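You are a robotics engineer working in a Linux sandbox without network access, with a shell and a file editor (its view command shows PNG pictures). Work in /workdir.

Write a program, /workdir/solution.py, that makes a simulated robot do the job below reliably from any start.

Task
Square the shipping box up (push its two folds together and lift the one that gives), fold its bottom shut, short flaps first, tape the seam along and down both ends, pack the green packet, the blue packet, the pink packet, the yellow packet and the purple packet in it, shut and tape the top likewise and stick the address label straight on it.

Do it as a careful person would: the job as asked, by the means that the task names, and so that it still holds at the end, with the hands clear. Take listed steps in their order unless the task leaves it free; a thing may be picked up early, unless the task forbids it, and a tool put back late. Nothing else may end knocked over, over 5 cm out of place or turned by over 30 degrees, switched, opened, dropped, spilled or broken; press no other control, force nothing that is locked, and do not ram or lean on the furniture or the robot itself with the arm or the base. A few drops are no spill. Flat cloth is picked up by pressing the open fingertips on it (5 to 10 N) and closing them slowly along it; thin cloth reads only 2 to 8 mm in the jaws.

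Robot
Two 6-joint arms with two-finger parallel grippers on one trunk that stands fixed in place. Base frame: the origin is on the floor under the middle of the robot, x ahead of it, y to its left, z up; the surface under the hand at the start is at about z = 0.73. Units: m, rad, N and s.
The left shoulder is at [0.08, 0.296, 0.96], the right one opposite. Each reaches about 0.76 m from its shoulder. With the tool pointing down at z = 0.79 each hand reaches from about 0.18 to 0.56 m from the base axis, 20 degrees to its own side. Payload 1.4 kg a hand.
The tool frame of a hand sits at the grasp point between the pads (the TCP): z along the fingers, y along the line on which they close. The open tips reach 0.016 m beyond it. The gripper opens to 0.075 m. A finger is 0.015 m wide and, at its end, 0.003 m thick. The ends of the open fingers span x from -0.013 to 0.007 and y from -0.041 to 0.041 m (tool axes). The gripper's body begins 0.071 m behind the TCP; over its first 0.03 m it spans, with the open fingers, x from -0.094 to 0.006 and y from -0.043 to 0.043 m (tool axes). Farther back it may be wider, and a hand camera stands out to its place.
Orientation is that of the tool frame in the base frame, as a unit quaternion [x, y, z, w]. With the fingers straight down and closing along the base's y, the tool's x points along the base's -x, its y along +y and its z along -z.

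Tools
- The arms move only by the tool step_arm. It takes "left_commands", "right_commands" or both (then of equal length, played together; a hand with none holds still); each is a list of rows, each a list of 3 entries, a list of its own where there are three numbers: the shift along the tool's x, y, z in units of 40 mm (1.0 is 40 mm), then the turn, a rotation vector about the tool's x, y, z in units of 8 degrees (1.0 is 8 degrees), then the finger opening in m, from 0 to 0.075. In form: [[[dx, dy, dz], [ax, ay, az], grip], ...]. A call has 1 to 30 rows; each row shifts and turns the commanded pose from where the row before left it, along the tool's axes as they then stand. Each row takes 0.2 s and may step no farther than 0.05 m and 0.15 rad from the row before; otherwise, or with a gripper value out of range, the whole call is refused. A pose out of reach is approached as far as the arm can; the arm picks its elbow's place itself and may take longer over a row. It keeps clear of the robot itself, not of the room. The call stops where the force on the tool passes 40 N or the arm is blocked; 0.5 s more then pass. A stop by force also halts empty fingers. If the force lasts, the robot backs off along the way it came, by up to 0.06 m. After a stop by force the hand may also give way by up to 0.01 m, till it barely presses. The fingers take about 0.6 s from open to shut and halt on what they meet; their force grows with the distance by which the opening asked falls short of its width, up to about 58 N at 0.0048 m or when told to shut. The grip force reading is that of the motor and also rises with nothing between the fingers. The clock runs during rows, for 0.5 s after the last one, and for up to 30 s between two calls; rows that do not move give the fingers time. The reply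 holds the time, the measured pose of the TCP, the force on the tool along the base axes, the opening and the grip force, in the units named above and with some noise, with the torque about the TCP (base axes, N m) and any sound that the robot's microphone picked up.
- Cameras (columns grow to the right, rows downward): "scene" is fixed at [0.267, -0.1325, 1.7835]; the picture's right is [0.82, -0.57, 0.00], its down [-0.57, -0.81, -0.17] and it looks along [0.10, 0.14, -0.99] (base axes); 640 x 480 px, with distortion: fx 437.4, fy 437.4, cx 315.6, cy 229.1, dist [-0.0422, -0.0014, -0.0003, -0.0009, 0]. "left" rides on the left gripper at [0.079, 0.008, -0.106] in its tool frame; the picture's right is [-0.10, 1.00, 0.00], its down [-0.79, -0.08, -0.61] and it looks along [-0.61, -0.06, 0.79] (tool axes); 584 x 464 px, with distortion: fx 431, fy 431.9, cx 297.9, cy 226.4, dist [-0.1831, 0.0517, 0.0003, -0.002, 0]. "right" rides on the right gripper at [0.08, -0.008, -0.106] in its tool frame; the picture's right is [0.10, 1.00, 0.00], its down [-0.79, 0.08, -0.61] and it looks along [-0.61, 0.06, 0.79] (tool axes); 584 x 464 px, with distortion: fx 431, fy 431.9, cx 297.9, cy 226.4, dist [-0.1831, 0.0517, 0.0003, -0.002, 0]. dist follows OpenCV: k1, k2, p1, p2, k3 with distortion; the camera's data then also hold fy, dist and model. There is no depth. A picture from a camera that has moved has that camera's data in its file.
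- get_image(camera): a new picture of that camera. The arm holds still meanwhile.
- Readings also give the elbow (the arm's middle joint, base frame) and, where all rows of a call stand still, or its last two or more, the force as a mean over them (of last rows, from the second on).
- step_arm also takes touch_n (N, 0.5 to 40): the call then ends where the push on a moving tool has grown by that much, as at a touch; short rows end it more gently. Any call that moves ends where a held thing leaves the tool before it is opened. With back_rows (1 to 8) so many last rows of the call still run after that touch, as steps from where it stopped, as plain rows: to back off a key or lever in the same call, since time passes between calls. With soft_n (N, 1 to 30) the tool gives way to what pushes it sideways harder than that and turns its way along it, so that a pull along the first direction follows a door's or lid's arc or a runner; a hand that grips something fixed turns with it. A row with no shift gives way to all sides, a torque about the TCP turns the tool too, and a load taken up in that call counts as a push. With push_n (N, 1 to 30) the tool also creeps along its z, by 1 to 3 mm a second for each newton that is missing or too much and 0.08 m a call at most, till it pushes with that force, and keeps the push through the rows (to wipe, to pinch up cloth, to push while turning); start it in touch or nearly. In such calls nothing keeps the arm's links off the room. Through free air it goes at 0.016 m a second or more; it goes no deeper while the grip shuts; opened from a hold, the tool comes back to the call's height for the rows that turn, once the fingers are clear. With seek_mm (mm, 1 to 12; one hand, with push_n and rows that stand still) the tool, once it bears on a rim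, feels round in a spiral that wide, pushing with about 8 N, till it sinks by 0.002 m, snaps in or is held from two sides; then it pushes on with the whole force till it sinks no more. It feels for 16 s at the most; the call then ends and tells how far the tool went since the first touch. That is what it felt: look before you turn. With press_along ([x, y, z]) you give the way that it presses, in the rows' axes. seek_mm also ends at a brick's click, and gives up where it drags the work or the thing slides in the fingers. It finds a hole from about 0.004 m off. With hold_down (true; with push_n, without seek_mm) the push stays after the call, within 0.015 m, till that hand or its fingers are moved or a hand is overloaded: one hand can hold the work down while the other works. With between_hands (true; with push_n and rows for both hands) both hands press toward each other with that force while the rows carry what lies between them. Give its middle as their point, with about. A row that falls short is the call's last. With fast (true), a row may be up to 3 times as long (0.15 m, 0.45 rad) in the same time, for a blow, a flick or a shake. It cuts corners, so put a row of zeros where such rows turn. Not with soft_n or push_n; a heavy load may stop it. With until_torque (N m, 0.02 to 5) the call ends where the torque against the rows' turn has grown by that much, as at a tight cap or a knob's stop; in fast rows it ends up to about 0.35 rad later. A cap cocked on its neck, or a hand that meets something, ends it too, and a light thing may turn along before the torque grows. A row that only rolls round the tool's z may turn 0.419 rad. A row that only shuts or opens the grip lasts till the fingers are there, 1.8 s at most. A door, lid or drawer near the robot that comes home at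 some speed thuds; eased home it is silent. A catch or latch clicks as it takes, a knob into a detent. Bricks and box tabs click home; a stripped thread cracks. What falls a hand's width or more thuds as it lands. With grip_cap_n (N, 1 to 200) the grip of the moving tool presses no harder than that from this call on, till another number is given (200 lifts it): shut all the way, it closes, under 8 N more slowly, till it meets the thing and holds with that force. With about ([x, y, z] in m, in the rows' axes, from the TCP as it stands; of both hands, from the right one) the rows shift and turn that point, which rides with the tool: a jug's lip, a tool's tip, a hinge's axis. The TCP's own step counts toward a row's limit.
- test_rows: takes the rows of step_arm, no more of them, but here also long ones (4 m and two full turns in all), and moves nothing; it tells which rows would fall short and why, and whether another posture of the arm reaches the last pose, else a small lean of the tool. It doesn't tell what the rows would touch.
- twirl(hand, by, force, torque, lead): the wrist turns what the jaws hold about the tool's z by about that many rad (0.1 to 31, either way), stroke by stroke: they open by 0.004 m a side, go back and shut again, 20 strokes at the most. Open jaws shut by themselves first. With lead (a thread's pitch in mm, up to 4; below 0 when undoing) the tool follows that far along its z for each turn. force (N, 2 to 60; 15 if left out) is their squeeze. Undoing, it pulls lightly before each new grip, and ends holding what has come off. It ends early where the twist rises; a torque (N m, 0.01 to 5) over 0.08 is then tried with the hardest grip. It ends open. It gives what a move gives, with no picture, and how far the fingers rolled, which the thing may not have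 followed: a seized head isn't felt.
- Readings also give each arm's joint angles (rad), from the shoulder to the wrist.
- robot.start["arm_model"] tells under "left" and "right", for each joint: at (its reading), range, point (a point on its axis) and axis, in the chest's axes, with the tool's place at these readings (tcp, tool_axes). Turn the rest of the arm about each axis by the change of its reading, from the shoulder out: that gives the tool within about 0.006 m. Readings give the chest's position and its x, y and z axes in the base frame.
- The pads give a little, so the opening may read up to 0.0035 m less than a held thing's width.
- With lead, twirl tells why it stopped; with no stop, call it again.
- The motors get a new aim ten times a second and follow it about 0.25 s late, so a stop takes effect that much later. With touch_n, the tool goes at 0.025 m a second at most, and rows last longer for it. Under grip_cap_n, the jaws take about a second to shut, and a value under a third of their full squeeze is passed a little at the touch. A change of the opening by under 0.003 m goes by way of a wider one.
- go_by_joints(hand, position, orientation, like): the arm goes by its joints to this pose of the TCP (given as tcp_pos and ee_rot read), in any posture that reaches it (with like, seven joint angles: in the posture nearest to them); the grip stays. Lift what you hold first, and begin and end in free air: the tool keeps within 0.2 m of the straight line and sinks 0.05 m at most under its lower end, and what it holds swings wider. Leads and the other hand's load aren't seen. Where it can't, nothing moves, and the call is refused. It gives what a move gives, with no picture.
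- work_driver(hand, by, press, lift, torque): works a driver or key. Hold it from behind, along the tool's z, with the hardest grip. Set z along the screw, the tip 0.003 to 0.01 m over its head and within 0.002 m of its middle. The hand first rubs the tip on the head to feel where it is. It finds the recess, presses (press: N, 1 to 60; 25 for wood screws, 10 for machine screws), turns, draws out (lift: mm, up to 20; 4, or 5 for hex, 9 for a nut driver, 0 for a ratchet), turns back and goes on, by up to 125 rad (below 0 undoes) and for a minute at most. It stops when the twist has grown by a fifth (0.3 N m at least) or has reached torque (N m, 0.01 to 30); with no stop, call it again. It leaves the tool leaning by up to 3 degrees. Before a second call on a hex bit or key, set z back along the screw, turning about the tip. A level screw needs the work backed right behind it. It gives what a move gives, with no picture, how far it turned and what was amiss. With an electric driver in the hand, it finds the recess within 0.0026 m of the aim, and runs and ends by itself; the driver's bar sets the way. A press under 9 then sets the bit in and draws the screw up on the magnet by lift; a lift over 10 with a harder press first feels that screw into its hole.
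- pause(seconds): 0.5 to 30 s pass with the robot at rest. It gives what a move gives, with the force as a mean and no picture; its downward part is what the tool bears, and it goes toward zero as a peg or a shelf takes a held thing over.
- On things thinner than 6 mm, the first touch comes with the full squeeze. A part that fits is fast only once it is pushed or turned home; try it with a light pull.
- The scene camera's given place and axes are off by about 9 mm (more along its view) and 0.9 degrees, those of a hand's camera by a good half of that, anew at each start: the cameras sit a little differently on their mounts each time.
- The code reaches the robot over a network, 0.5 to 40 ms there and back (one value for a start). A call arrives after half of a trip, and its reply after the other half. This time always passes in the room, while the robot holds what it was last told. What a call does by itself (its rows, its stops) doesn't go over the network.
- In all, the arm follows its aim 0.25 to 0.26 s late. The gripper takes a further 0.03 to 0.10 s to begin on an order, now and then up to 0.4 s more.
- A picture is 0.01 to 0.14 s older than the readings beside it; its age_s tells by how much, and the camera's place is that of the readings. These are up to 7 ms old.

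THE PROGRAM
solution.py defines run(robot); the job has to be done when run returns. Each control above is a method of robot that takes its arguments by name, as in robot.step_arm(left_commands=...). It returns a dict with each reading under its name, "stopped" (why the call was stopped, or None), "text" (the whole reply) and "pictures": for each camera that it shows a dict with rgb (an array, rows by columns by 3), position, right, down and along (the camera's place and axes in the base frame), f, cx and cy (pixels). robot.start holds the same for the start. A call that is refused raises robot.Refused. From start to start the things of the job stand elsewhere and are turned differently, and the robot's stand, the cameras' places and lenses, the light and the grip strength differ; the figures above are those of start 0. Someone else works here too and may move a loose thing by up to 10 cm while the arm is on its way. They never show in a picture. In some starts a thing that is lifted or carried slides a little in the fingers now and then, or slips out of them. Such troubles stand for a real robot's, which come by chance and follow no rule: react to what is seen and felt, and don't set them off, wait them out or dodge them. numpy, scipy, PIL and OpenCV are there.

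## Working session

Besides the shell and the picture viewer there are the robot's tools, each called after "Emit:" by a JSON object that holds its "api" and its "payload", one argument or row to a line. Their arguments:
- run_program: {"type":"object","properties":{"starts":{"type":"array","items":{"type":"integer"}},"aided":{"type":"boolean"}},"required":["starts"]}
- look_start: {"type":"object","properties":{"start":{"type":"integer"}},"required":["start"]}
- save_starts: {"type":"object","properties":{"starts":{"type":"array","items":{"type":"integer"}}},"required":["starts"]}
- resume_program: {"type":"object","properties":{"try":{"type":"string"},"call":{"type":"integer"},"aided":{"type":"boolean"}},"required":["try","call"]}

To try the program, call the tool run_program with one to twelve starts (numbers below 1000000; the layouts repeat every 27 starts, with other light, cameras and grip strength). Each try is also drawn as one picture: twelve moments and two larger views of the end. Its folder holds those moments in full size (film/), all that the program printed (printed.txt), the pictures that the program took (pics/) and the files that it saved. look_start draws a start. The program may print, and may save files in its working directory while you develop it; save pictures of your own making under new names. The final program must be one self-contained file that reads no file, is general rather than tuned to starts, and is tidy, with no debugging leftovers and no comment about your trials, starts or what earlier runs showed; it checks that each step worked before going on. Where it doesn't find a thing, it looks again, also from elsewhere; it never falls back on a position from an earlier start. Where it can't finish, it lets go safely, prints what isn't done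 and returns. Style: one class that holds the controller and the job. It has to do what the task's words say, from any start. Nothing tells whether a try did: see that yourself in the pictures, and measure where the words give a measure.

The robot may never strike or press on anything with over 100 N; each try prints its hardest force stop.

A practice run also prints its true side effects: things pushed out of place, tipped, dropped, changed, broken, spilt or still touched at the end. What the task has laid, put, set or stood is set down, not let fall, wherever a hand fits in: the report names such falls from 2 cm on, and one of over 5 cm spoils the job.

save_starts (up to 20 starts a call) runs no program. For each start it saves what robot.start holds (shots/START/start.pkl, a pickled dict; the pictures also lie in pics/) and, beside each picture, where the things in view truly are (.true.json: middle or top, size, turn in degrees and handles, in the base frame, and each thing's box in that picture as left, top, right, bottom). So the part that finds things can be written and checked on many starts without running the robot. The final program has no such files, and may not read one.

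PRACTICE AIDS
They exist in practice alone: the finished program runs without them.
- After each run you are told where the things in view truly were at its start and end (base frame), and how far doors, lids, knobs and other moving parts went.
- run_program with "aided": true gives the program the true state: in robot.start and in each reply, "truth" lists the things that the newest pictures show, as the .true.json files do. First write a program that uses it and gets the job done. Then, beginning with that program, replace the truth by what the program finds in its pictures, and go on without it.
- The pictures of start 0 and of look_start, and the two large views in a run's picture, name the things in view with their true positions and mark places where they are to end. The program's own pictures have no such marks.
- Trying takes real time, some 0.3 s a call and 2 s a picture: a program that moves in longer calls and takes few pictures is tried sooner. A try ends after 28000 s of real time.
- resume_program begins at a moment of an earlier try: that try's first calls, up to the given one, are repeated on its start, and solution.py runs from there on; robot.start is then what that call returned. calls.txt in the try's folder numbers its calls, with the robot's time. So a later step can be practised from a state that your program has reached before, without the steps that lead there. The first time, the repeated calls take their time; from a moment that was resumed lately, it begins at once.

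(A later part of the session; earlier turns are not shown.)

```bash
cd /workdir; wc -l src/*; cat src/00_head*; cat src/10_arm*
```

```text
   186 src/00_head.py
   114 src/10_arm.py
   147 src/20_move.py
   228 src/25_room.py
   192 src/30_calib.py
   144 src/35_see.py
    61 src/40_box.py
   148 src/42_find.py
   126 src/45_square.py
   138 src/50_turn.py
   113 src/55_flaps.py
   117 src/60_gun.py
   109 src/65_tape.py
   142 src/70_pack.py
    72 src/75_label.py
    61 src/80_job.py
  2098 total
"""Square up, tape, pack, close and label a shipping box with two soft six-joint arms."""
from collections import namedtuple
from contextlib import contextmanager, suppress
from functools import lru_cache, partial

import cv2
import numpy as np
from scipy.spatial.distance import cdist
from scipy.spatial.transform import Rotation

HANDS = ("left", "right")
SIDE = {"left": 1.0, "right": -1.0}
OTHER = {"left": "right", "right": "left"}
JOINTS = [0, 1, 3, 4, 5, 6]
X, Y, Z = np.eye(3)
CORNERS = np.array([(u, v, w) for u in (-1, 1) for v in (-1, 1) for w in (-1, 1)], float)
OPEN = 0.075
TABLE = 0.73
ARM_ROOT, SHOULDER = np.array([0.06, 0.3, 0.0]), 0.02  # the left arm's upright axis from the chest; the shoulder from it
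LINKS = np.array([[0.0, 0.0, 0.264], [-0.06, 0.0, 0.245], [0.0, 0.0, 0.074]])  # of an arm that points straight up
WRIST_TO_TCP = np.array([0.044, 0.0, 0.1662])
FINGER = np.array([(0.012, -0.0045, 0.02), (0.012, 0.0105, 0.02), (-0.02, -0.0045, 0.02), (0.012, 0.0245, -0.06),
                   (-0.07, -0.0045, -0.07), (0.012, -0.0045, -0.07), (-0.07, 0.0525, -0.07)])  # a hull round a shut finger
STIFFNESS = np.array([80.0, 80.0, 80.0, 10.0, 10.0, 10.0])  # N m per rad
MOST_STRAIN = 0.465  # rad by which the aim may be turned beyond the hand
MOST_LAG = 0.08  # how far the aim may stay beyond the hand before the arm counts as blocked
FRICTION = np.array([0.005, 0.012, 0.0125, 0.009, 0.008, 0.007])  # rad by which a joint trails its aim

# Postures (joint readings, the same for both arms): out of the way, and a tour that shows every joint's offset.
PARK = np.array([-0.45, -0.5, 1.9, 1.1, 1.57, 0.0])
TOUR = np.array([[0.0, -0.5, 1.9, 1.2, 1.5, -1.7], [0.7, -0.1, 2.4, 0.1, 2.2, -1.7], [0.9, 0.7, 1.2, 1.1, 2.3, -1.8],
                 [0.7, 0.7, 1.1, 0.9, 1.4, -1.3], [-0.1, 0.7, 1.4, 1.2, 0.8, -0.1], [0.4, 0.0, 2.3, 0.0, 0.8, 1.8],
                 [-0.1, 0.5, 1.4, 1.4, 0.8, 1.8], [0.9, 0.5, 1.1, 1.3, 1.8, 1.6], [0.3, 0.0, 1.7, 1.3, 1.5, 0.3]])

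# A waypoint: the TCP, the tool's axes, the opening (None keeps it) and the force (and torque) to push with.
Way = namedtuple("Way", "place rot opening push", defaults=(None, (0.0, 0.0, 0.0)))

# The outcome of a search: how roomy the best route is, the route, its joint readings and its parameters.
Choice = namedtuple("Choice", "score route path values")

# The outcome of a look: whether the thing was recognised, how well, what share of it is in sight, and its pose.
Sighting = namedtuple("Sighting", "sure merit seen pose")

# The box. Its axes run along the seam, from the front wall to the back wall, and from the bottom to the top.
# Walls are in the order left, right, front, back; flaps[0] are the bottom's angles (0 open, 90 shut), flaps[1] the top's.
Box = namedtuple("Box", "centre rot skew flaps")
LENGTH, WIDTH, CARD, FLAP = 0.24, 0.17, 0.0035, 0.086
END = LENGTH / 2 + CARD
SHORT, LONG = (0, 1), (2, 3)
HALF_HEIGHT = np.array([0.047, 0.047, 0.0505, 0.0505])
REACH = (0.066, 0.066, 0.071, 0.071)  # how far from its crease a flap is pushed
SPRUNG = 50  # the angle to which long flaps spring back
OVERFOLD = 144  # the angle at which the short flaps are held, so that they spring back to shut
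SPREAD = 0.055  # the opening with which one hand holds both long flaps
CREASE = ([0, 16, 60, 100, 150], [0, 1.9, 2.1, 1.7, 1.1])  # a flap's angle, and its moment in N m per m of crease
SQUEEZE = 7.0  # with which both hands hold the box to roll it
ROLLING, LIFTS = np.r_[0, 0, np.linspace(0, 1, 7), 1, 1], np.r_[0, 0, [0.03] * 7, 0, 0]  # the stages of a roll
FLOOR = TABLE + 2 * CARD

PACKETS = {"green": (0.08, 0.05, 0.032), "blue": (0.082, 0.052, 0.03), "pink": (0.068, 0.044, 0.024),
           "yellow": (0.075, 0.046, 0.028), "purple": (0.074, 0.05, 0.024)}
# The short flaps stay shut only if they are bent far down inside, so the packets lie in two layers across the box's middle.
# A slot is a place along the seam, across it and above the floor, and a turn from the seam.
SLOTS = {"green": (0.0, 0.008, 0.0, 0), "blue": (0.0, -0.055, 0.0, 0), "pink": (0.0, 0.002, 0.0, 0),
         "yellow": (0.0, 0.041, 0.032, 90), "purple": (0.0, -0.041, 0.03, 90)}
# The hand can't set packets down at the long walls, so it pushes them there by opening its fingers beside them.
# The fingertips' steps are given as a place across the seam, a height and an opening.
SHOVES = {"green": ((-0.03, 0.05, 0.0), (-0.03, 0.017, 0.0), (-0.015, 0.017, 0.03), (-0.008, 0.017, OPEN), (-0.008, 0.05, 0.06)),
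          "blue": ((0.004, 0.05, 0.0), (0.004, 0.017, 0.0), (0.002, 0.017, 0.03), (0.0, 0.017, 0.06), (0.0, 0.05, 0.05))}
NAMES = {name: name + " packet" for name in PACKETS} | {"box": "box", "gun": "tape gun", "label": "label"}
BITE = 0.014  # how far below a packet's top the fingertips go

LABEL = np.array([0.114, 0.076])
PINCH = 0.015  # how much of the label's end the fingers take

# The tape gun lying on its side: x to its nose, z up, from the middle of its outline.
ROLLER, ROLLER_RADIUS = np.array([0.139, -0.051, 0.0]), 0.012
ROLL, ROLL_RADIUS = np.array([0.035, 0.008, 0.0]), 0.054
HANDLE = np.array([-0.055, -0.0175, -0.019])  # where the fingertips go
LEANS = {False: (15, 45), True: (-15, 30)}  # with which the hand clears the roll, in a forward grasp and a backward one
BACKWARD_LEAN = 8.0
TAILS = (0.055, 0.047)  # how far the bottom's tape and the top's go down the end walls
WALL_PRESS, TOP_PRESS = 4.7, 6.0  # enough to stick the tape, too little to twist the gun in the jaws
LAST_TILT, CUT_TILT = -52.0, -28.0  # on the far wall the blade stands clear at the first and bites at the second
GUN_MASS, GUN_BALANCE, GUN_HEIGHT = 0.47, np.array([-0.01, -0.005, 0.0]), 0.029

# The palest colours that count fully, as the logarithms of red and of blue over green, against the table's grey.
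HUES = {"green": (-0.24, -0.19), "blue": (-0.15, 0.13), "pink": (0.16, 0.057), "yellow": (0.05, -0.36), "purple": (0.06, 0.11),
        "box": (0.11, -0.19), "gun": (0.5, -0.075)}
CELL = 0.003  # of a plan: a picture as it falls on a level plane, rows along x and columns along y
PLAN_X, PLAN_Y = np.arange(0.05, 0.95, CELL), np.arange(-0.45, 0.85, CELL)

# Solid things are blocks: a centre, axes and half sizes. A loose thing has them in its own frame, whose origin
# is so high, and is known by the outline of its coloured parts.
UPRIGHT = np.eye(3)
FIXED = [(np.array([0.5, 0.0, TABLE - 0.5]), UPRIGHT, np.array([2.0, 2.0, 0.5])),
         (np.array([0.055, 0.0, 0.85]), UPRIGHT, np.array([0.115, 0.41, 0.04]))]
HEIGHTS = {name: TABLE + size[2] / 2 for name, size in PACKETS.items()} | {"gun": TABLE + GUN_HEIGHT, "label": TABLE + 0.075}
SOLIDS = {name: [(np.zeros(3), UPRIGHT, np.array(size) / 2)] for name, size in PACKETS.items()} | {
    "label": [((0.026, 0.0, -0.0375), UPRIGHT, (0.059, 0.06, 0.0375)), ((-0.028, 0.0, -0.013), UPRIGHT, (0.029, 0.038, 0.015))],
    "gun": [((-0.093, -0.017, 0.0), UPRIGHT, (0.062, 0.012, 0.016)), (ROLL, UPRIGHT, (ROLL_RADIUS, ROLL_RADIUS, GUN_HEIGHT)),
            ((0.115, -0.03, 0.0), UPRIGHT, (0.038, 0.033, GUN_HEIGHT))]}
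OUTLINES = SOLIDS | {
    "label": [(np.zeros(3), UPRIGHT, (*LABEL / 2, 0.0003))],
    "gun": [((-0.09, -0.0175, 0.0), UPRIGHT, (0.063, 0.009, 0.015))] + [
        (ROLL + Z * (GUN_HEIGHT - 0.002), Rotation.from_euler("z", yaw, degrees=True).as_matrix(), (0.0365, 0.0065, 0.001))
        for yaw in range(0, 180, 20)]}
BERTH = 0.016  # the room that moving parts want around them
TRIES = 7  # of each step of the job


class Setback(Exception):
    """A step can't be done as things stand."""


class Halted(Setback):
    """The robot has ended a move early without touching anything."""


def unit(v):
    v = np.asarray(v, float)
    return v / np.sqrt(v @ v)


def turn(vector):
    """Rotation matrix of a rotation vector."""
    return cv2.Rodrigues(np.asarray(vector, float))[0]


def spun(axis, angles):
    """Rotation matrices about the x, y or z axis (0, 1, 2)."""
    out, i, k = np.zeros(np.shape(angles) + (3, 3)), (axis + 1) % 3, (axis + 2) % 3
    cos, sin = np.cos(angles), np.sin(angles)
    out[..., axis, axis], out[..., i, i], out[..., k, k], out[..., k, i], out[..., i, k] = 1, cos, cos, sin, -sin
    return out


def about(axis, degrees):
    return turn(unit(axis) * np.radians(degrees))


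def turn_of(matrix):
    """Rotation vector of a rotation matrix."""
    return Rotation.from_matrix(matrix).as_rotvec()


def axes(z, y):
    """Tool axes with the fingers along z, closing as nearly as possible along y."""
    z = unit(z)
    y = unit(y - z * np.dot(y, z))
    return np.array([cross(y, z), y, z]).T


def leaning(forward, leftward, spin=0.0):
    """Tool axes with the fingers down, leaning toward +x and +y and spun about the vertical by so many degrees."""
    return axes([np.tan(np.radians(forward)), np.tan(np.radians(leftward)), -1], about(Z, spin) @ Y)


def heading(v):
    return np.degrees(np.arctan2(v[1], v[0]))


def touch(point, rot, opening=None, push=(0.0, 0.0, 0.0)):
    """The waypoint that brings the fingertips to a point."""
    return Way(point - rot[:, 2] * 0.015, rot, opening, np.array(push, float))


def skew(v):
    out = np.zeros(v.shape[:-1] + (3, 3))
    out[..., 2, 1], out[..., 0, 2], out[..., 1, 0] = v[..., 0], v[..., 1], v[..., 2]
    return out - np.swapaxes(out, -1, -2)


def cross(a, b):
    return a[..., [1, 2, 0]] * b[..., [2, 0, 1]] - a[..., [2, 0, 1]] * b[..., [1, 2, 0]]


def stack(blocks):
    return tuple(np.array(part) for part in zip(*blocks))


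def placed(blocks, centre, rot):
    """Blocks that are given in a thing's own frame, in the base frame."""
    return [(centre + rot @ middle, rot @ own, np.array(half)) for middle, own, half in blocks]


class BoxPacker:
    """Controller and job. Poses are true poses in a frame level with the table; joints are as the motors read them."""

    def __init__(self, robot):
        self.robot = robot
        self.state = robot.start
        self.base = (np.array(self.state["chest axes"]).T, np.array(self.state["chest position"]))
        self.low, self.high = np.array(self.state["arm_model"]["left"]["range"])[JOINTS].T
        self.low[2] = 0.4  # short of the straight elbow
        self.offset = {hand: np.zeros(6) for hand in HANDS}
        self.aim = {hand: self.joints(hand) for hand in HANDS}
        self.goal = dict(self.aim)
        self.lead = {hand: np.zeros(6) for hand in HANDS}
        self.push = {hand: np.zeros(6) for hand in HANDS}
        self.grip = dict.fromkeys(HANDS, OPEN)
        self.adrift = set()  # arms whose aim is known only roughly
        self.sounds = []
        self.holding = dict.fromkeys(HANDS)  # the name of what a hand carries, its mass and centre, and balls on it
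        self.load = dict.fromkeys(HANDS)
        self.cargo = {hand: np.zeros((0, 5)) for hand in HANDS}
        self.way_back = self.gun_hold = self.gun_home = None
        self.hold_down = None  # the waypoint at which the right hand keeps the long flaps shut
        self.veer = 0.0  # by how much the gun turns from the seam toward its far end, to stay in reach
        self.fixed, self.edge = list(FIXED), None
        self.box, self.maybe = None, []  # the state in which the box is expected, and others in which it may be
        self.springy = False  # whether only a hand keeps the long flaps shut
        self.things, self.packed, self.lost = {}, {}, set()  # poses on the table and in the box, and names without one
        self.random = np.random.default_rng(0)
        self.roominess = np.zeros(20)  # at the waypoints of the routes last rated; the tightest is looked at first
        self.mount, self.lens, self.grey = {}, {}, {}
        for name, picture in self.state["pictures"].items():
            place = np.array(picture["position"])
            rot = Rotation.from_matrix(np.column_stack([picture[k] for k in ("right", "down", "along")])).as_matrix()
            if name in HANDS:
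                tcp, tool = self.forward(name, self.joints(name))[:2]
                place, rot = tool.T @ (place - tcp), tool.T @ rot
            self.mount[name] = (place, rot)
            self.lens[name] = (np.array([[picture["f"], 0, picture["cx"]], [0, picture["fy"], picture["cy"]], [0, 0, 1]]),
                               np.array(picture["dist"], float))

    # ---------------------------------------------------------------- kinematics (for one posture or a stack)

    def forward(self, hand, q):
        """TCP, tool axes, and a point and the direction of each joint's axis."""
        side, (chest, origin) = SIDE[hand], self.base
        plane = chest @ spun(2, -side * q[..., 0])
        links = plane[..., None, :, :] @ spun(1, np.cumsum(q[..., 1:4], -1))
        tool = links[..., 2, :, :] @ spun(0, side * (np.pi / 2 - q[..., 4])) @ spun(2, -side * q[..., 5])
        points, spins = np.zeros(q.shape + (3,)), np.empty(q.shape + (3,))
        points[..., 0, :] = origin + chest @ (ARM_ROOT * [1, side, 1])
        points[..., 1, :] = plane[..., 0] * SHOULDER
        points[..., 2:5, :] = (links @ LINKS[:, :, None])[..., 0]
        points = np.cumsum(points, -2)
        spins[..., 0, :], spins[..., 1:4, :] = -side * chest[:, 2], plane[..., None, :, 1]
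        spins[..., 4, :], spins[..., 5, :] = -side * links[..., 2, :, 0], -side * tool[..., 2]
        return points[..., 5, :] + tool @ WRIST_TO_TCP, tool, points, spins

    def sag(self, hand, q):
        """How far the links lie from the motors' readings under their own weight and the load."""
        tcp, rot, points, spins = self.forward(hand, q)
        mass, centre = self.load[hand] or (0.0, np.zeros(3))
        masses = np.array([0.0, 1.3, 0.9, 0.45, 0.35, 0.75 + mass])
        last = tcp + rot @ (0.75 * np.array([-0.035, 0, -0.095]) + mass * centre) / masses[5]
        centres = np.concatenate([(points[..., :5, :] + points[..., 1:, :]) / 2, last[..., None, :]], -2)
        beyond = np.triu(np.ones((6, 6))) * masses
        lever = beyond @ centres - beyond.sum(1)[:, None] * points
        torque = 9.81 * (spins[..., 1] * lever[..., 0] - spins[..., 0] * lever[..., 1]) * [0, 1, 1, 1, 1, 1]
        return np.radians(torque * [0, 0.04, 0.04, 0.25, 0.25, 0.25] + 0.15 * np.tanh(torque / 0.05))

    def true_joints(self, hand, q):
        return q + self.offset[hand] + self.sag(hand, q)

    def pose_at(self, hand, q):
        return self.forward(hand, self.true_joints(hand, q))[:2]

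    def joints(self, hand):
        return np.array(self.state[hand + "_joint angles"])[JOINTS]

    def pose(self, hand):
        """Where the hand truly is."""
        return self.pose_at(hand, self.joints(hand))

    def target(self, hand):
        """Where the hand was last sent."""
        return self.pose_at(hand, self.goal[hand])

    def inverse(self, hand, place, rot):
        """Elbow-up joint readings for a pose; they leave their range the more, the farther it is out of reach."""
        side, (chest, origin) = SIDE[hand], self.base
        wrist = (place - rot @ WRIST_TO_TCP - origin) @ chest - ARM_ROOT * [1, side, 1]
        yaw = np.arctan2(wrist[..., 1], wrist[..., 0])
        tool = spun(2, -yaw) @ chest.T @ rot
        pitch = np.arctan2(-tool[..., 2, 2], tool[..., 0, 2]) + np.pi / 2
        out = np.hypot(wrist[..., 0], wrist[..., 1]) - SHOULDER - LINKS[2, 2] * np.sin(pitch)
        up = wrist[..., 2] - LINKS[2, 2] * np.cos(pitch)
        upper, fore = np.linalg.norm(LINKS[:2], axis=1)
        stretch = (out ** 2 + up ** 2 - upper ** 2 - fore ** 2) / (2 * upper * fore)
        bend = np.arccos(np.clip(stretch, -1, 1)) - np.maximum(stretch - 1, 0)
        shoulder = np.arctan2(out, up) - np.arctan2(fore * np.sin(bend), upper + fore * np.cos(bend))
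        elbow = bend - np.arctan2(LINKS[1, 0], LINKS[1, 2])
        q = np.stack([-side * yaw, shoulder, elbow, pitch - shoulder - elbow, np.arccos(np.clip(-side * tool[..., 1, 2], -1, 1)),
                      -side * np.arctan2(tool[..., 1, 0], tool[..., 1, 1])], -1)
        return q - self.offset[hand] - self.sag(hand, q)

    def slack(self, q):
        """How far the joints are from the nearest end of their range."""
        return np.minimum(q - self.low, self.high - q).min()

    def posture(self, hand, place, rot):
        q = self.inverse(hand, place, rot)
        if self.slack(q) < 0.03:
            raise Setback("a pose is out of the %s arm's reach" % hand)
        return q
```

```bash
cd /workdir; cat src/20_move* src/25_room*
```

```text
    # ---------------------------------------------------------------- motion

    def wrench_map(self, hand, q):
        """Joint torques per force and torque at the TCP, and the wrench that bears the hand's load."""
        tcp, rot, points, spins = self.forward(hand, q + self.offset[hand])
        mass, centre = self.load[hand] or (0.0, np.zeros(3))
        weight = 9.81 * mass * Z
        return np.hstack([cross(spins, tcp - points), spins]), np.r_[weight, cross(rot @ centre, weight)]

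    def effort(self, hand, arm=np.zeros(3)):
        """The force with which the hand pushes, so far from the TCP, from how far its joints trail their aim."""
        q = self.joints(hand)
        jac, load = self.wrench_map(hand, q)
        torque = STIFFNESS * (self.aim[hand] - q - 0.7 * self.lead[hand]) - jac @ load
        trust = 1 / (STIFFNESS * FRICTION)
        return np.linalg.lstsq((jac[:, :3] + jac[:, 3:] @ skew(arm)) * trust[:, None], torque * trust, rcond=None)[0]

    def bear_down(self, hand, way, force):
        """The waypoint with the fingertips pressing down with a force, or with as much of it as the arm can keep up."""
        jac = self.wrench_map(hand, self.inverse(hand, *way[:2]))[0][:, :3]
        push = -Z * min(force, MOST_LAG / np.linalg.norm(jac.T @ (jac[:, 2] / STIFFNESS)))
        return way._replace(push=np.r_[push, cross(way.rot[:, 2] * 0.015, push)])

    def send(self, tracks, **options):
        """Play tracks (hand -> a row each of joints, opening and push)."""
        count = max(len(track) for track in tracks.values())
        for first in range(0, count, 30):
            commands = {}
            for hand, track in tracks.items():
                place, rot = self.forward(hand, self.aim[hand])[:2]
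                rows = []
                for i in range(first, min(count, first + 30)):
                    q, self.grip[hand], self.push[hand] = track[min(i, len(track) - 1)]
                    self.lead[hand] = np.clip(self.lead[hand] + 4 * (q - self.goal[hand]), -FRICTION, FRICTION)
                    jac, load = self.wrench_map(hand, q)
                    strain = self.lead[hand] + jac @ (self.push[hand] + load) / STIFFNESS
                    strain *= min(1.0, MOST_STRAIN / (np.linalg.norm(jac[:, 3:].T @ strain) + 1e-9))
                    aim = np.clip(q + strain, self.low + 0.02, self.high - 0.02)
                    while True:
                        new_place, new_rot = self.forward(hand, aim)[:2]
                        shift, twist = rot.T @ (new_place - place), turn_of(rot.T @ new_rot)
                        if np.linalg.norm(shift) < 0.049 and np.linalg.norm(twist) < 0.148:
                            break
                        aim = aim + 0.15 * (self.aim[hand] - aim)
                    self.goal[hand], self.aim[hand] = q, aim
                    rows.append([(shift / 0.04).tolist(), (np.degrees(twist) / 8).tolist(), float(self.grip[hand])])
                    place, rot = new_place, new_rot
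                commands[hand + "_commands"] = rows
            self.state = self.robot.step_arm(**commands, **options)
            self.sounds += (self.state.get("heard") or "").replace(",", " ").split()
            self.heed_stop(tracks)

    def heed_stop(self, moved):
        """A stop takes the strain off both arms. An arm that only sags under its load may be taken for blocked."""
        stop = self.state["stopped"]
        if not stop and "out of reach" not in self.state["text"]:
            return
        near = all(np.linalg.norm(self.pose(hand)[0] - self.target(hand)[0]) < 0.04 for hand in moved)
        for hand in HANDS if stop else moved:
            jac, load = self.wrench_map(hand, self.joints(hand))
            self.goal[hand], self.aim[hand] = self.joints(hand), self.joints(hand) + jac @ load / STIFFNESS
            self.lead[hand], self.push[hand] = np.zeros(6), np.zeros(6)
            self.adrift.add(hand)
        raise Setback(stop) if stop and not ("blocked" in stop and near) else Halted(stop or "a pose is out of reach")

    def resync(self):
        """After a stop the robot's aim is known only roughly. Set it anew, and take up the hold on the flaps again."""
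        for hand in sorted(self.adrift):
            place, rot = self.forward(hand, self.aim[hand])[:2]
            back = np.array(self.state["chest axes"]).T @ self.base[0].T
            place = self.state["chest position"] + back @ (place - self.base[1])
            with suppress(self.robot.Refused):
                self.state = self.robot.go_by_joints(hand=hand, position=place.tolist(),
                                                     orientation=Rotation.from_matrix(back @ rot).as_quat().tolist(),
                                                     like=self.state[hand + "_joint angles"])
                if not self.state["stopped"]:
                    self.adrift.discard(hand)
        if self.hold_down and not self.push["right"].any():
            self.move(0.06, right=self.hold_down)

    @staticmethod
    def rows_between(a, b, speed):
        """How many rows it takes from one pose to another."""
        return max(np.linalg.norm(b[0] - a[0]) / min(0.042, speed * 0.2),
                   np.linalg.norm(turn_of(a[1].T @ b[1])) / min(0.13, speed * 0.8 + 0.03))

    def swing(self, speed=0.2, **paths):
        """Go through joint readings, or lists of them, on straight lines in joint space."""
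        self.resync()
        tracks = {}
        for hand, path in paths.items():
            here, rows = self.goal[hand], []
            for there in np.reshape(path, (-1, 6)):
                shares = np.linspace(0, 1, 13)
                poses = [self.forward(hand, here + (there - here) * share) for share in shares]
                clock = np.cumsum([0] + [self.rows_between(a, b, speed) + 1e-6 for a, b in zip(poses, poses[1:])])
                rows += [here + (there - here) * np.interp(t, clock, shares) for t in np.linspace(0, clock[-1], int(clock[-1]) + 2)[1:]]
                rows.append(there)
                here = there
            tracks[hand] = [(q, self.grip[hand], np.zeros(6)) for q in rows[:-1]]
        self.send(tracks)

    def move(self, speed=0.1, wait=0, options=None, **routes):
        """Move one hand or both on straight lines through a waypoint or a list of them."""
        routes = {hand: route if isinstance(route, list) else [route] for hand, route in routes.items()}
        here = {hand: Way(*self.target(hand), self.grip[hand], self.push[hand]) for hand in routes}
        tracks = {hand: [] for hand in routes}
        for k in range(max(len(route) for route in routes.values())):
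            there, count = {}, 1
            for hand, route in routes.items():
                way = Way(*route[min(k, len(route) - 1)])
                there[hand] = way._replace(opening=here[hand].opening if way.opening is None else way.opening,
                                           push=np.r_[way.push, np.zeros(3)][:6])
                count = max(count, self.rows_between(here[hand], way, speed),
                            np.linalg.norm((there[hand].push - here[hand].push)[:3]) / (1 + 10 * speed))
            for hand in routes:
                a, b = here[hand], there[hand]
                twist = turn_of(a.rot.T @ b.rot)
                tracks[hand] += [(self.posture(hand, a.place + (b.place - a.place) * share, a.rot @ turn(twist * share)),
                                  b.opening, a.push + (b.push - a.push) * share)
                                 for share in np.linspace(0, 1, int(np.ceil(count)) + 1)[1:]]
            here = there
        self.send({hand: track + track[-1:] * wait for hand, track in tracks.items()}, **(options or {}))

    def fingers(self, wait=3, options=None, **openings):
        self.send({hand: [(self.goal[hand], opening, self.push[hand])] * wait for hand, opening in openings.items()},
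                  **(options or {}))

    def move_both(self, speed, steps):
        self.move(speed, **{hand: [step[hand] for step in steps] for hand in HANDS})

    def back_off(self, hand):
        """Let a hand stop pushing and draw back a little: along its fingers, if it can, and upward."""
        place, rot = self.target(hand)
        shifts = [shift for shift in (Z * 0.015 - rot[:, 2] * 0.022, Z * 0.02) if self.slack(self.inverse(hand, place + shift, rot)) > 0.03]
        self.move(0.07, **{hand: [Way(place + shift, rot) for shift in [0 * Z] + shifts[:1]]})

    def free_hands(self):
        return HANDS[:1] if self.hold_down else HANDS

    def tips(self, hand):
        place, rot = self.pose(hand)
        return place + rot[:, 2] * 0.015

    def let_go(self, hand):
        """Note that a hand carries nothing any more."""
        self.holding[hand], self.load[hand], self.cargo[hand] = None, None, np.zeros((0, 5))

    # ---------------------------------------------------------------- clearance

    @staticmethod
    @lru_cache(maxsize=None)
    def hand_shape(opening):
        """Balls on a gripper and its camera, in the tool frame: x, y, z, radius and the room that each wants at work."""
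        points = []
        for z in (0.015, 0.005, -0.005, -0.02, -0.04, -0.055):
            back = np.interp(-z, [-0.015, 0, 0.02, 0.04, 0.055], [0.006, 0.019, 0.038, 0.06, 0.092])
            thick = np.interp(-z, [-0.015, 0, 0.02, 0.04, 0.055], [0.002, 0.005, 0.012, 0.022, 0.028])
            points += [(x, s * (opening / 2 + y), z) for x in np.linspace(0.005, -back, 2 + int(back / 0.025))
                       for s in (1, -1) for y in (0, thick)]
        wide = max(0.047, opening / 2 + 0.028)
        points += [(x, y, z) for x in np.linspace(0.006, -0.094, 5) for y in np.linspace(-wide, wide, 5) for z in (-0.064, -0.09)]
        points += [(x, y, z) for x in (0.06, 0.08, 0.1) for y in (-0.025, 0, 0.025) for z in (-0.1, -0.122, -0.145)]
        balls = [(*point, 0.0) for point in points] + [(x, 0, -0.125, 0.01) for x in (0.0, 0.02, 0.04)]
        balls = np.array(balls + [(-0.045, 0, z, 0.032) for z in (-0.11, -0.13, -0.15, -0.17, -0.2)])
        return np.c_[balls, np.minimum(BERTH, 0.17 * (0.008 - balls[:, 2]))]

    def body(self, hand, q, opening=None):
        """The balls of an arm, its gripper and its cargo in the base frame."""
        tcp, rot, points, spins = self.forward(hand, q + self.offset[hand])
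        balls = np.vstack([self.hand_shape(round(self.grip[hand] if opening is None else opening, 3)), self.cargo[hand]])
        balls[:, :3] = tcp + balls[:, :3] @ rot.T
        shares, fore = np.linspace(0, 1, 7)[:, None], points[3] - points[2]
        knee = points[2] + 0.057 * fore - 0.231 * cross(spins[2], fore)
        links = np.vstack([points[1] + (points[2] - points[1]) * shares[3:], knee + (points[3] - knee) * shares, points[4],
                           (points[2] + knee) / 2 + spins[2] * [[0.025], [-0.025]]])
        motor = points[[4, 4, 3]] + SIDE[hand] * spins[4] * [[0.035], [0.07], [0.045]]
        return np.vstack([balls, np.c_[links, np.full((len(links), 2), [0.04, BERTH])], np.c_[motor, np.full((3, 2), [0.033, BERTH])]])

    def solids(self, box=None, but=()):
        """Everything solid; the box may be given in another state."""
        box, but = box or self.box, [*but, *self.holding.values()]
        found = self.fixed + [block for name, pose in self.things.items() if name not in but for block in placed(SOLIDS[name], *pose)]
        if "box" not in but and box:
            found += self.panels(box) + [block for name, (centre, rot) in self.packed.items() if name not in but
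                                         for block in placed(SOLIDS[name], box.centre + box.rot @ centre, box.rot @ rot)]
        return found

    def blocks(self, box=None, but=()):
        return stack(self.solids(box, but))

    @staticmethod
    def gaps(points, blocks):
        """Signed distance of each point from the nearest block."""
        centres, rots, halves = blocks
        normals = rots.transpose(2, 0, 1)
        beyond = np.abs(normals @ points.T - (normals * centres).sum(2, keepdims=True)) - halves.T[..., None]
        return (np.sqrt((np.maximum(beyond, 0) ** 2).sum(0)) + np.minimum(beyond.max(0), 0)).min(0)

    def room(self, balls, blocks, other=None, at_work=True):
        """The least share of its wanted room that any ball has from blocks, and from the other arm's balls."""
        want = balls[:, 4] if at_work else np.full(len(balls), BERTH)
        share = ((self.gaps(balls[:, :3], blocks) - balls[:, 3])[want > 0] / want[want > 0]).min()
        apart = np.inf if other is None else ((cdist(balls[:, :3], other[:, :3]) - other[:, 3]).min(1) - balls[:, 3]).min()
        return np.array([share, apart / (2 * BERTH)])

    def rate(self, hand, route, scenes, others=None, floor=-np.inf):
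        """How much room a route leaves, to things and to the joints' ends; the route and its joint readings."""
        path = self.inverse(hand, np.array([way.place for way in route]), np.array([way.rot for way in route]))
        score = min(1.5, self.slack(path) / 0.12)
        for k in np.argsort(self.roominess[:len(route)]):
            if score <= floor:
                break
            self.roominess[k] = self.room(self.body(hand, path[k], route[k].opening), scenes[k], others and others[k]).min()
            score = min(score, self.roominess[k])
        return score, route, path

    def clearance(self, blocks, but):
        """The share of their wanted room that blocks on the table have from the things around them."""
        return self.gaps(self.edge_points(blocks, 0.025)[0], stack(self.solids(but=but)[1:])).min() / BERTH

    def box_room(self, states, but=()):
        """The share of its wanted room that the box has in the last of some states; on the way it may keep the room it has."""
        shares = [min(self.clearance(self.panels(box), ["box", *but]), (box.centre[0] - self.edge - 0.05) / BERTH) for box in states]
        return min(shares[-1], min(shares) + max(0.5, 1.1 - shares[0]))

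    def best_of(self, judge, low, high, first=None, tries=300, enough=1.0, cost=0.0):
        """Search between low and high for the values that a judge rates highest. It may give up on values below a floor.

        Each value may have a cost per unit by which it differs from the first guess.
        """
        low, high = np.array(low, float), np.array(high, float)
        first = (low + high) / 2 if first is None else np.clip(first, low, high)
        best = []
        for i in range(tries):
            if i == 0:
                guess = first
            elif i < tries / 4:
                guess = self.random.uniform(low, high)
            else:
                parent = best[self.random.integers(len(best) if i < 0.75 * tries else 1)].values
                guess = np.clip(parent + (high - low) * self.random.normal(0, 0.15 - 0.13 * i / tries, len(low)), low, high)
            price = np.sum(cost * np.abs(guess - first))
            floor = best[4].score + price if i > 4 else -np.inf
            if floor < enough:
                score, route, path = judge(floor, *guess)
                best = sorted(best + [Choice(min(score, enough) - price, route, path, guess)], key=lambda choice: -choice.score)[:5]
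            if best[0].score >= enough:
                break
        return best[0]

    def choose(self, hand, make, low, high, scenes=None, others=None, **search):
        """The roomiest route that make() builds from values between low and high."""
        scenes = scenes or [self.blocks()] * 20
        return self.best_of(lambda floor, *values: self.rate(hand, make(*values), scenes, others, floor), low, high, **search)

    def find_spot(self, room, plan, low, high, first):
        """Values for a place of the box that has room and suits the arms: the score, the values and the routes that plan() finds."""
        best, cost = (-np.inf, None, None), 0.5 / np.subtract(high, low)
        for count in range(10):
            wish = first + (self.random.uniform(low, high) - first) * min(1.0, count / 4)
            values = self.best_of(lambda floor, *values: (room(*values), None, None), low, high, wish, 80, cost=cost).values
            if room(*values) > best[0]:
                choices = plan(*values)
                score = min(room(*values), *(choice.score for choice in choices.values()))
                best = max(best, (score, values, choices), key=lambda found: found[0])
            if best[0] > 0.85 - 0.03 * count:
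                break
        return best

    @contextmanager
    def supposing(self, box, with_gun=False):
        """For planning: take the box to be in some state, and the gun to be in the left hand."""
        kept = self.box, self.gun_hold, dict(self.holding), dict(self.load), dict(self.cargo)
        self.box = box
        if with_gun:
            self.hold_gun(*self.gun_grasp(BACKWARD_LEAN, True))
        try:
            yield
        finally:
            self.box, self.gun_hold, self.holding, self.load, self.cargo = kept

    def find_way(self, hand, goal, openings, apart):
        """Joint readings that lead to a goal round whatever is in the way, keeping so much room from the other arm."""
        scene, other = self.blocks(), self.body(OTHER[hand], self.goal[OTHER[hand]])
        reach = np.array([1.0, 1.0, 0.9, 0.6, 0.5, 0.3])

        def room(q):
            return np.min([self.room(self.body(hand, q, gap), scene, other, False) for gap in openings], 0) / [1.5, apart]

        def nearby(q, spread):
            return np.clip(q + self.random.normal(0, spread, 6) / reach, self.low + 0.1, self.high - 0.1)

        def back_out(q):
            branch = [q]
            while room(branch[-1]).min() < 1 and len(branch) < 12:
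                branch.append(max([branch[-1]] + [nearby(branch[-1], 0.012) for _ in range(25)], key=lambda q: np.minimum(room(q), 1.1).sum()))
            return branch

        trees = [[back_out(q)] for q in (self.goal[hand], goal)]
        marks = np.array(trees[0][0] + trees[1][0])
        tight = np.array([room(q) for q in marks]) - 0.1

        def free(a, b):
            count = int(np.linalg.norm((b - a) * reach) / 0.03) + 1
            for share in self.random.permutation(count) + 1:
                q = a + (b - a) * share / count
                if (room(q) < np.minimum(1, (tight + 3.3 * np.linalg.norm((marks - q) * reach, axis=1)[:, None]).min(0))).any():
                    return False
            return True

        def length(path):
            return np.linalg.norm(np.diff(path, axis=0) * reach, axis=1).sum()

        path = trees[0][0] + trees[1][0][::-1] if free(trees[0][0][-1], trees[1][0][-1]) else None
        for i in range(3000):
            if path:
                break
            grown, far = trees[i % 2], trees[1 - i % 2]
            centre = grown[self.random.integers(len(grown))][-1] if i % 3 else (grown[0][-1] + far[0][-1]) / 2
            q = nearby(centre, self.random.uniform(0.03, 0.4))
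            branch = min(grown, key=lambda branch: length([branch[-1], q]))
            if free(branch[-1], q):
                grown.append(branch + [q])
                meet = min(far, key=lambda branch: length([branch[-1], q]))
                if free(q, meet[-1]):
                    path = (grown[-1] + meet[::-1])[::1 if i % 2 == 0 else -1]
        if not path:
            raise Setback("no free way for the %s arm" % hand)
        for i in range(30 + 5 * len(path)):
            if len(path) == 2:
                break
            k = self.random.integers(1, len(path) - 1)
            between = path[k - 1] + (path[k + 1] - path[k - 1]) * self.random.uniform()
            moved = path[k] + (between - path[k]) * self.random.uniform(0.1, 0.7) * (self.random.uniform(size=6) < 0.6)
            if free(path[k - 1], path[k + 1]):
                del path[k]
            elif length([path[k - 1], moved, path[k + 1]]) < length(path[k - 1:k + 2]) and free(path[k - 1], moved) \
                    and free(moved, path[k + 1]):
                path[k] = moved
        return path[1:]

    def travel(self, hand, goal, opening=None, speed=0.2):
        """Go to joint readings through free air. If the robot finds the way too near its other arm, take a wider one."""
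        opening = self.grip[hand] if opening is None else opening
        if np.abs(goal - self.goal[hand]).max() < 1e-3 and opening == self.grip[hand]:
            return
        for apart in (1.8, 2.2, 2.8, 3.4):
            self.resync()
            path = self.find_way(hand, goal, {self.grip[hand], opening}, apart)
            self.grip[hand] = opening
            with suppress(Halted):
                return self.swing(speed, **{hand: path})
        raise Setback("the %s arm can't get there" % hand)

    def approach(self, name, **choices):
        """Bring one hand or both to the starts of their routes, see that the thing they go for is still there, and aim anew."""
        self.check(min(choice.score for choice in choices.values()) > 0, "there is no room to get at the " + NAMES[name])
        hand, choice = next(iter(choices.items()))
        other, path = self.body(OTHER[hand], self.goal[OTHER[hand]]), choice.path[:1 if len(choices) > 1 else None]
        if min(self.room(self.body(hand, q), stack(FIXED), other)[1] for q in path) < 2.5:
            self.park(OTHER[hand])
        for hand, choice in choices.items():
            self.travel(hand, choice.path[0], choice.route[0].opening)
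        before = self.pose_of(name)
        self.confirm(name, hand)
        centre, change = self.pose_of(name)[0], self.pose_of(name)[1] @ before[1].T
        for choice in choices.values():
            choice.route[:] = [way._replace(place=centre + change @ (way.place - before[0]), rot=change @ way.rot) for way in choice.route]

    @staticmethod
    def check(condition, trouble):
        if not condition:
            raise Setback(trouble)
```

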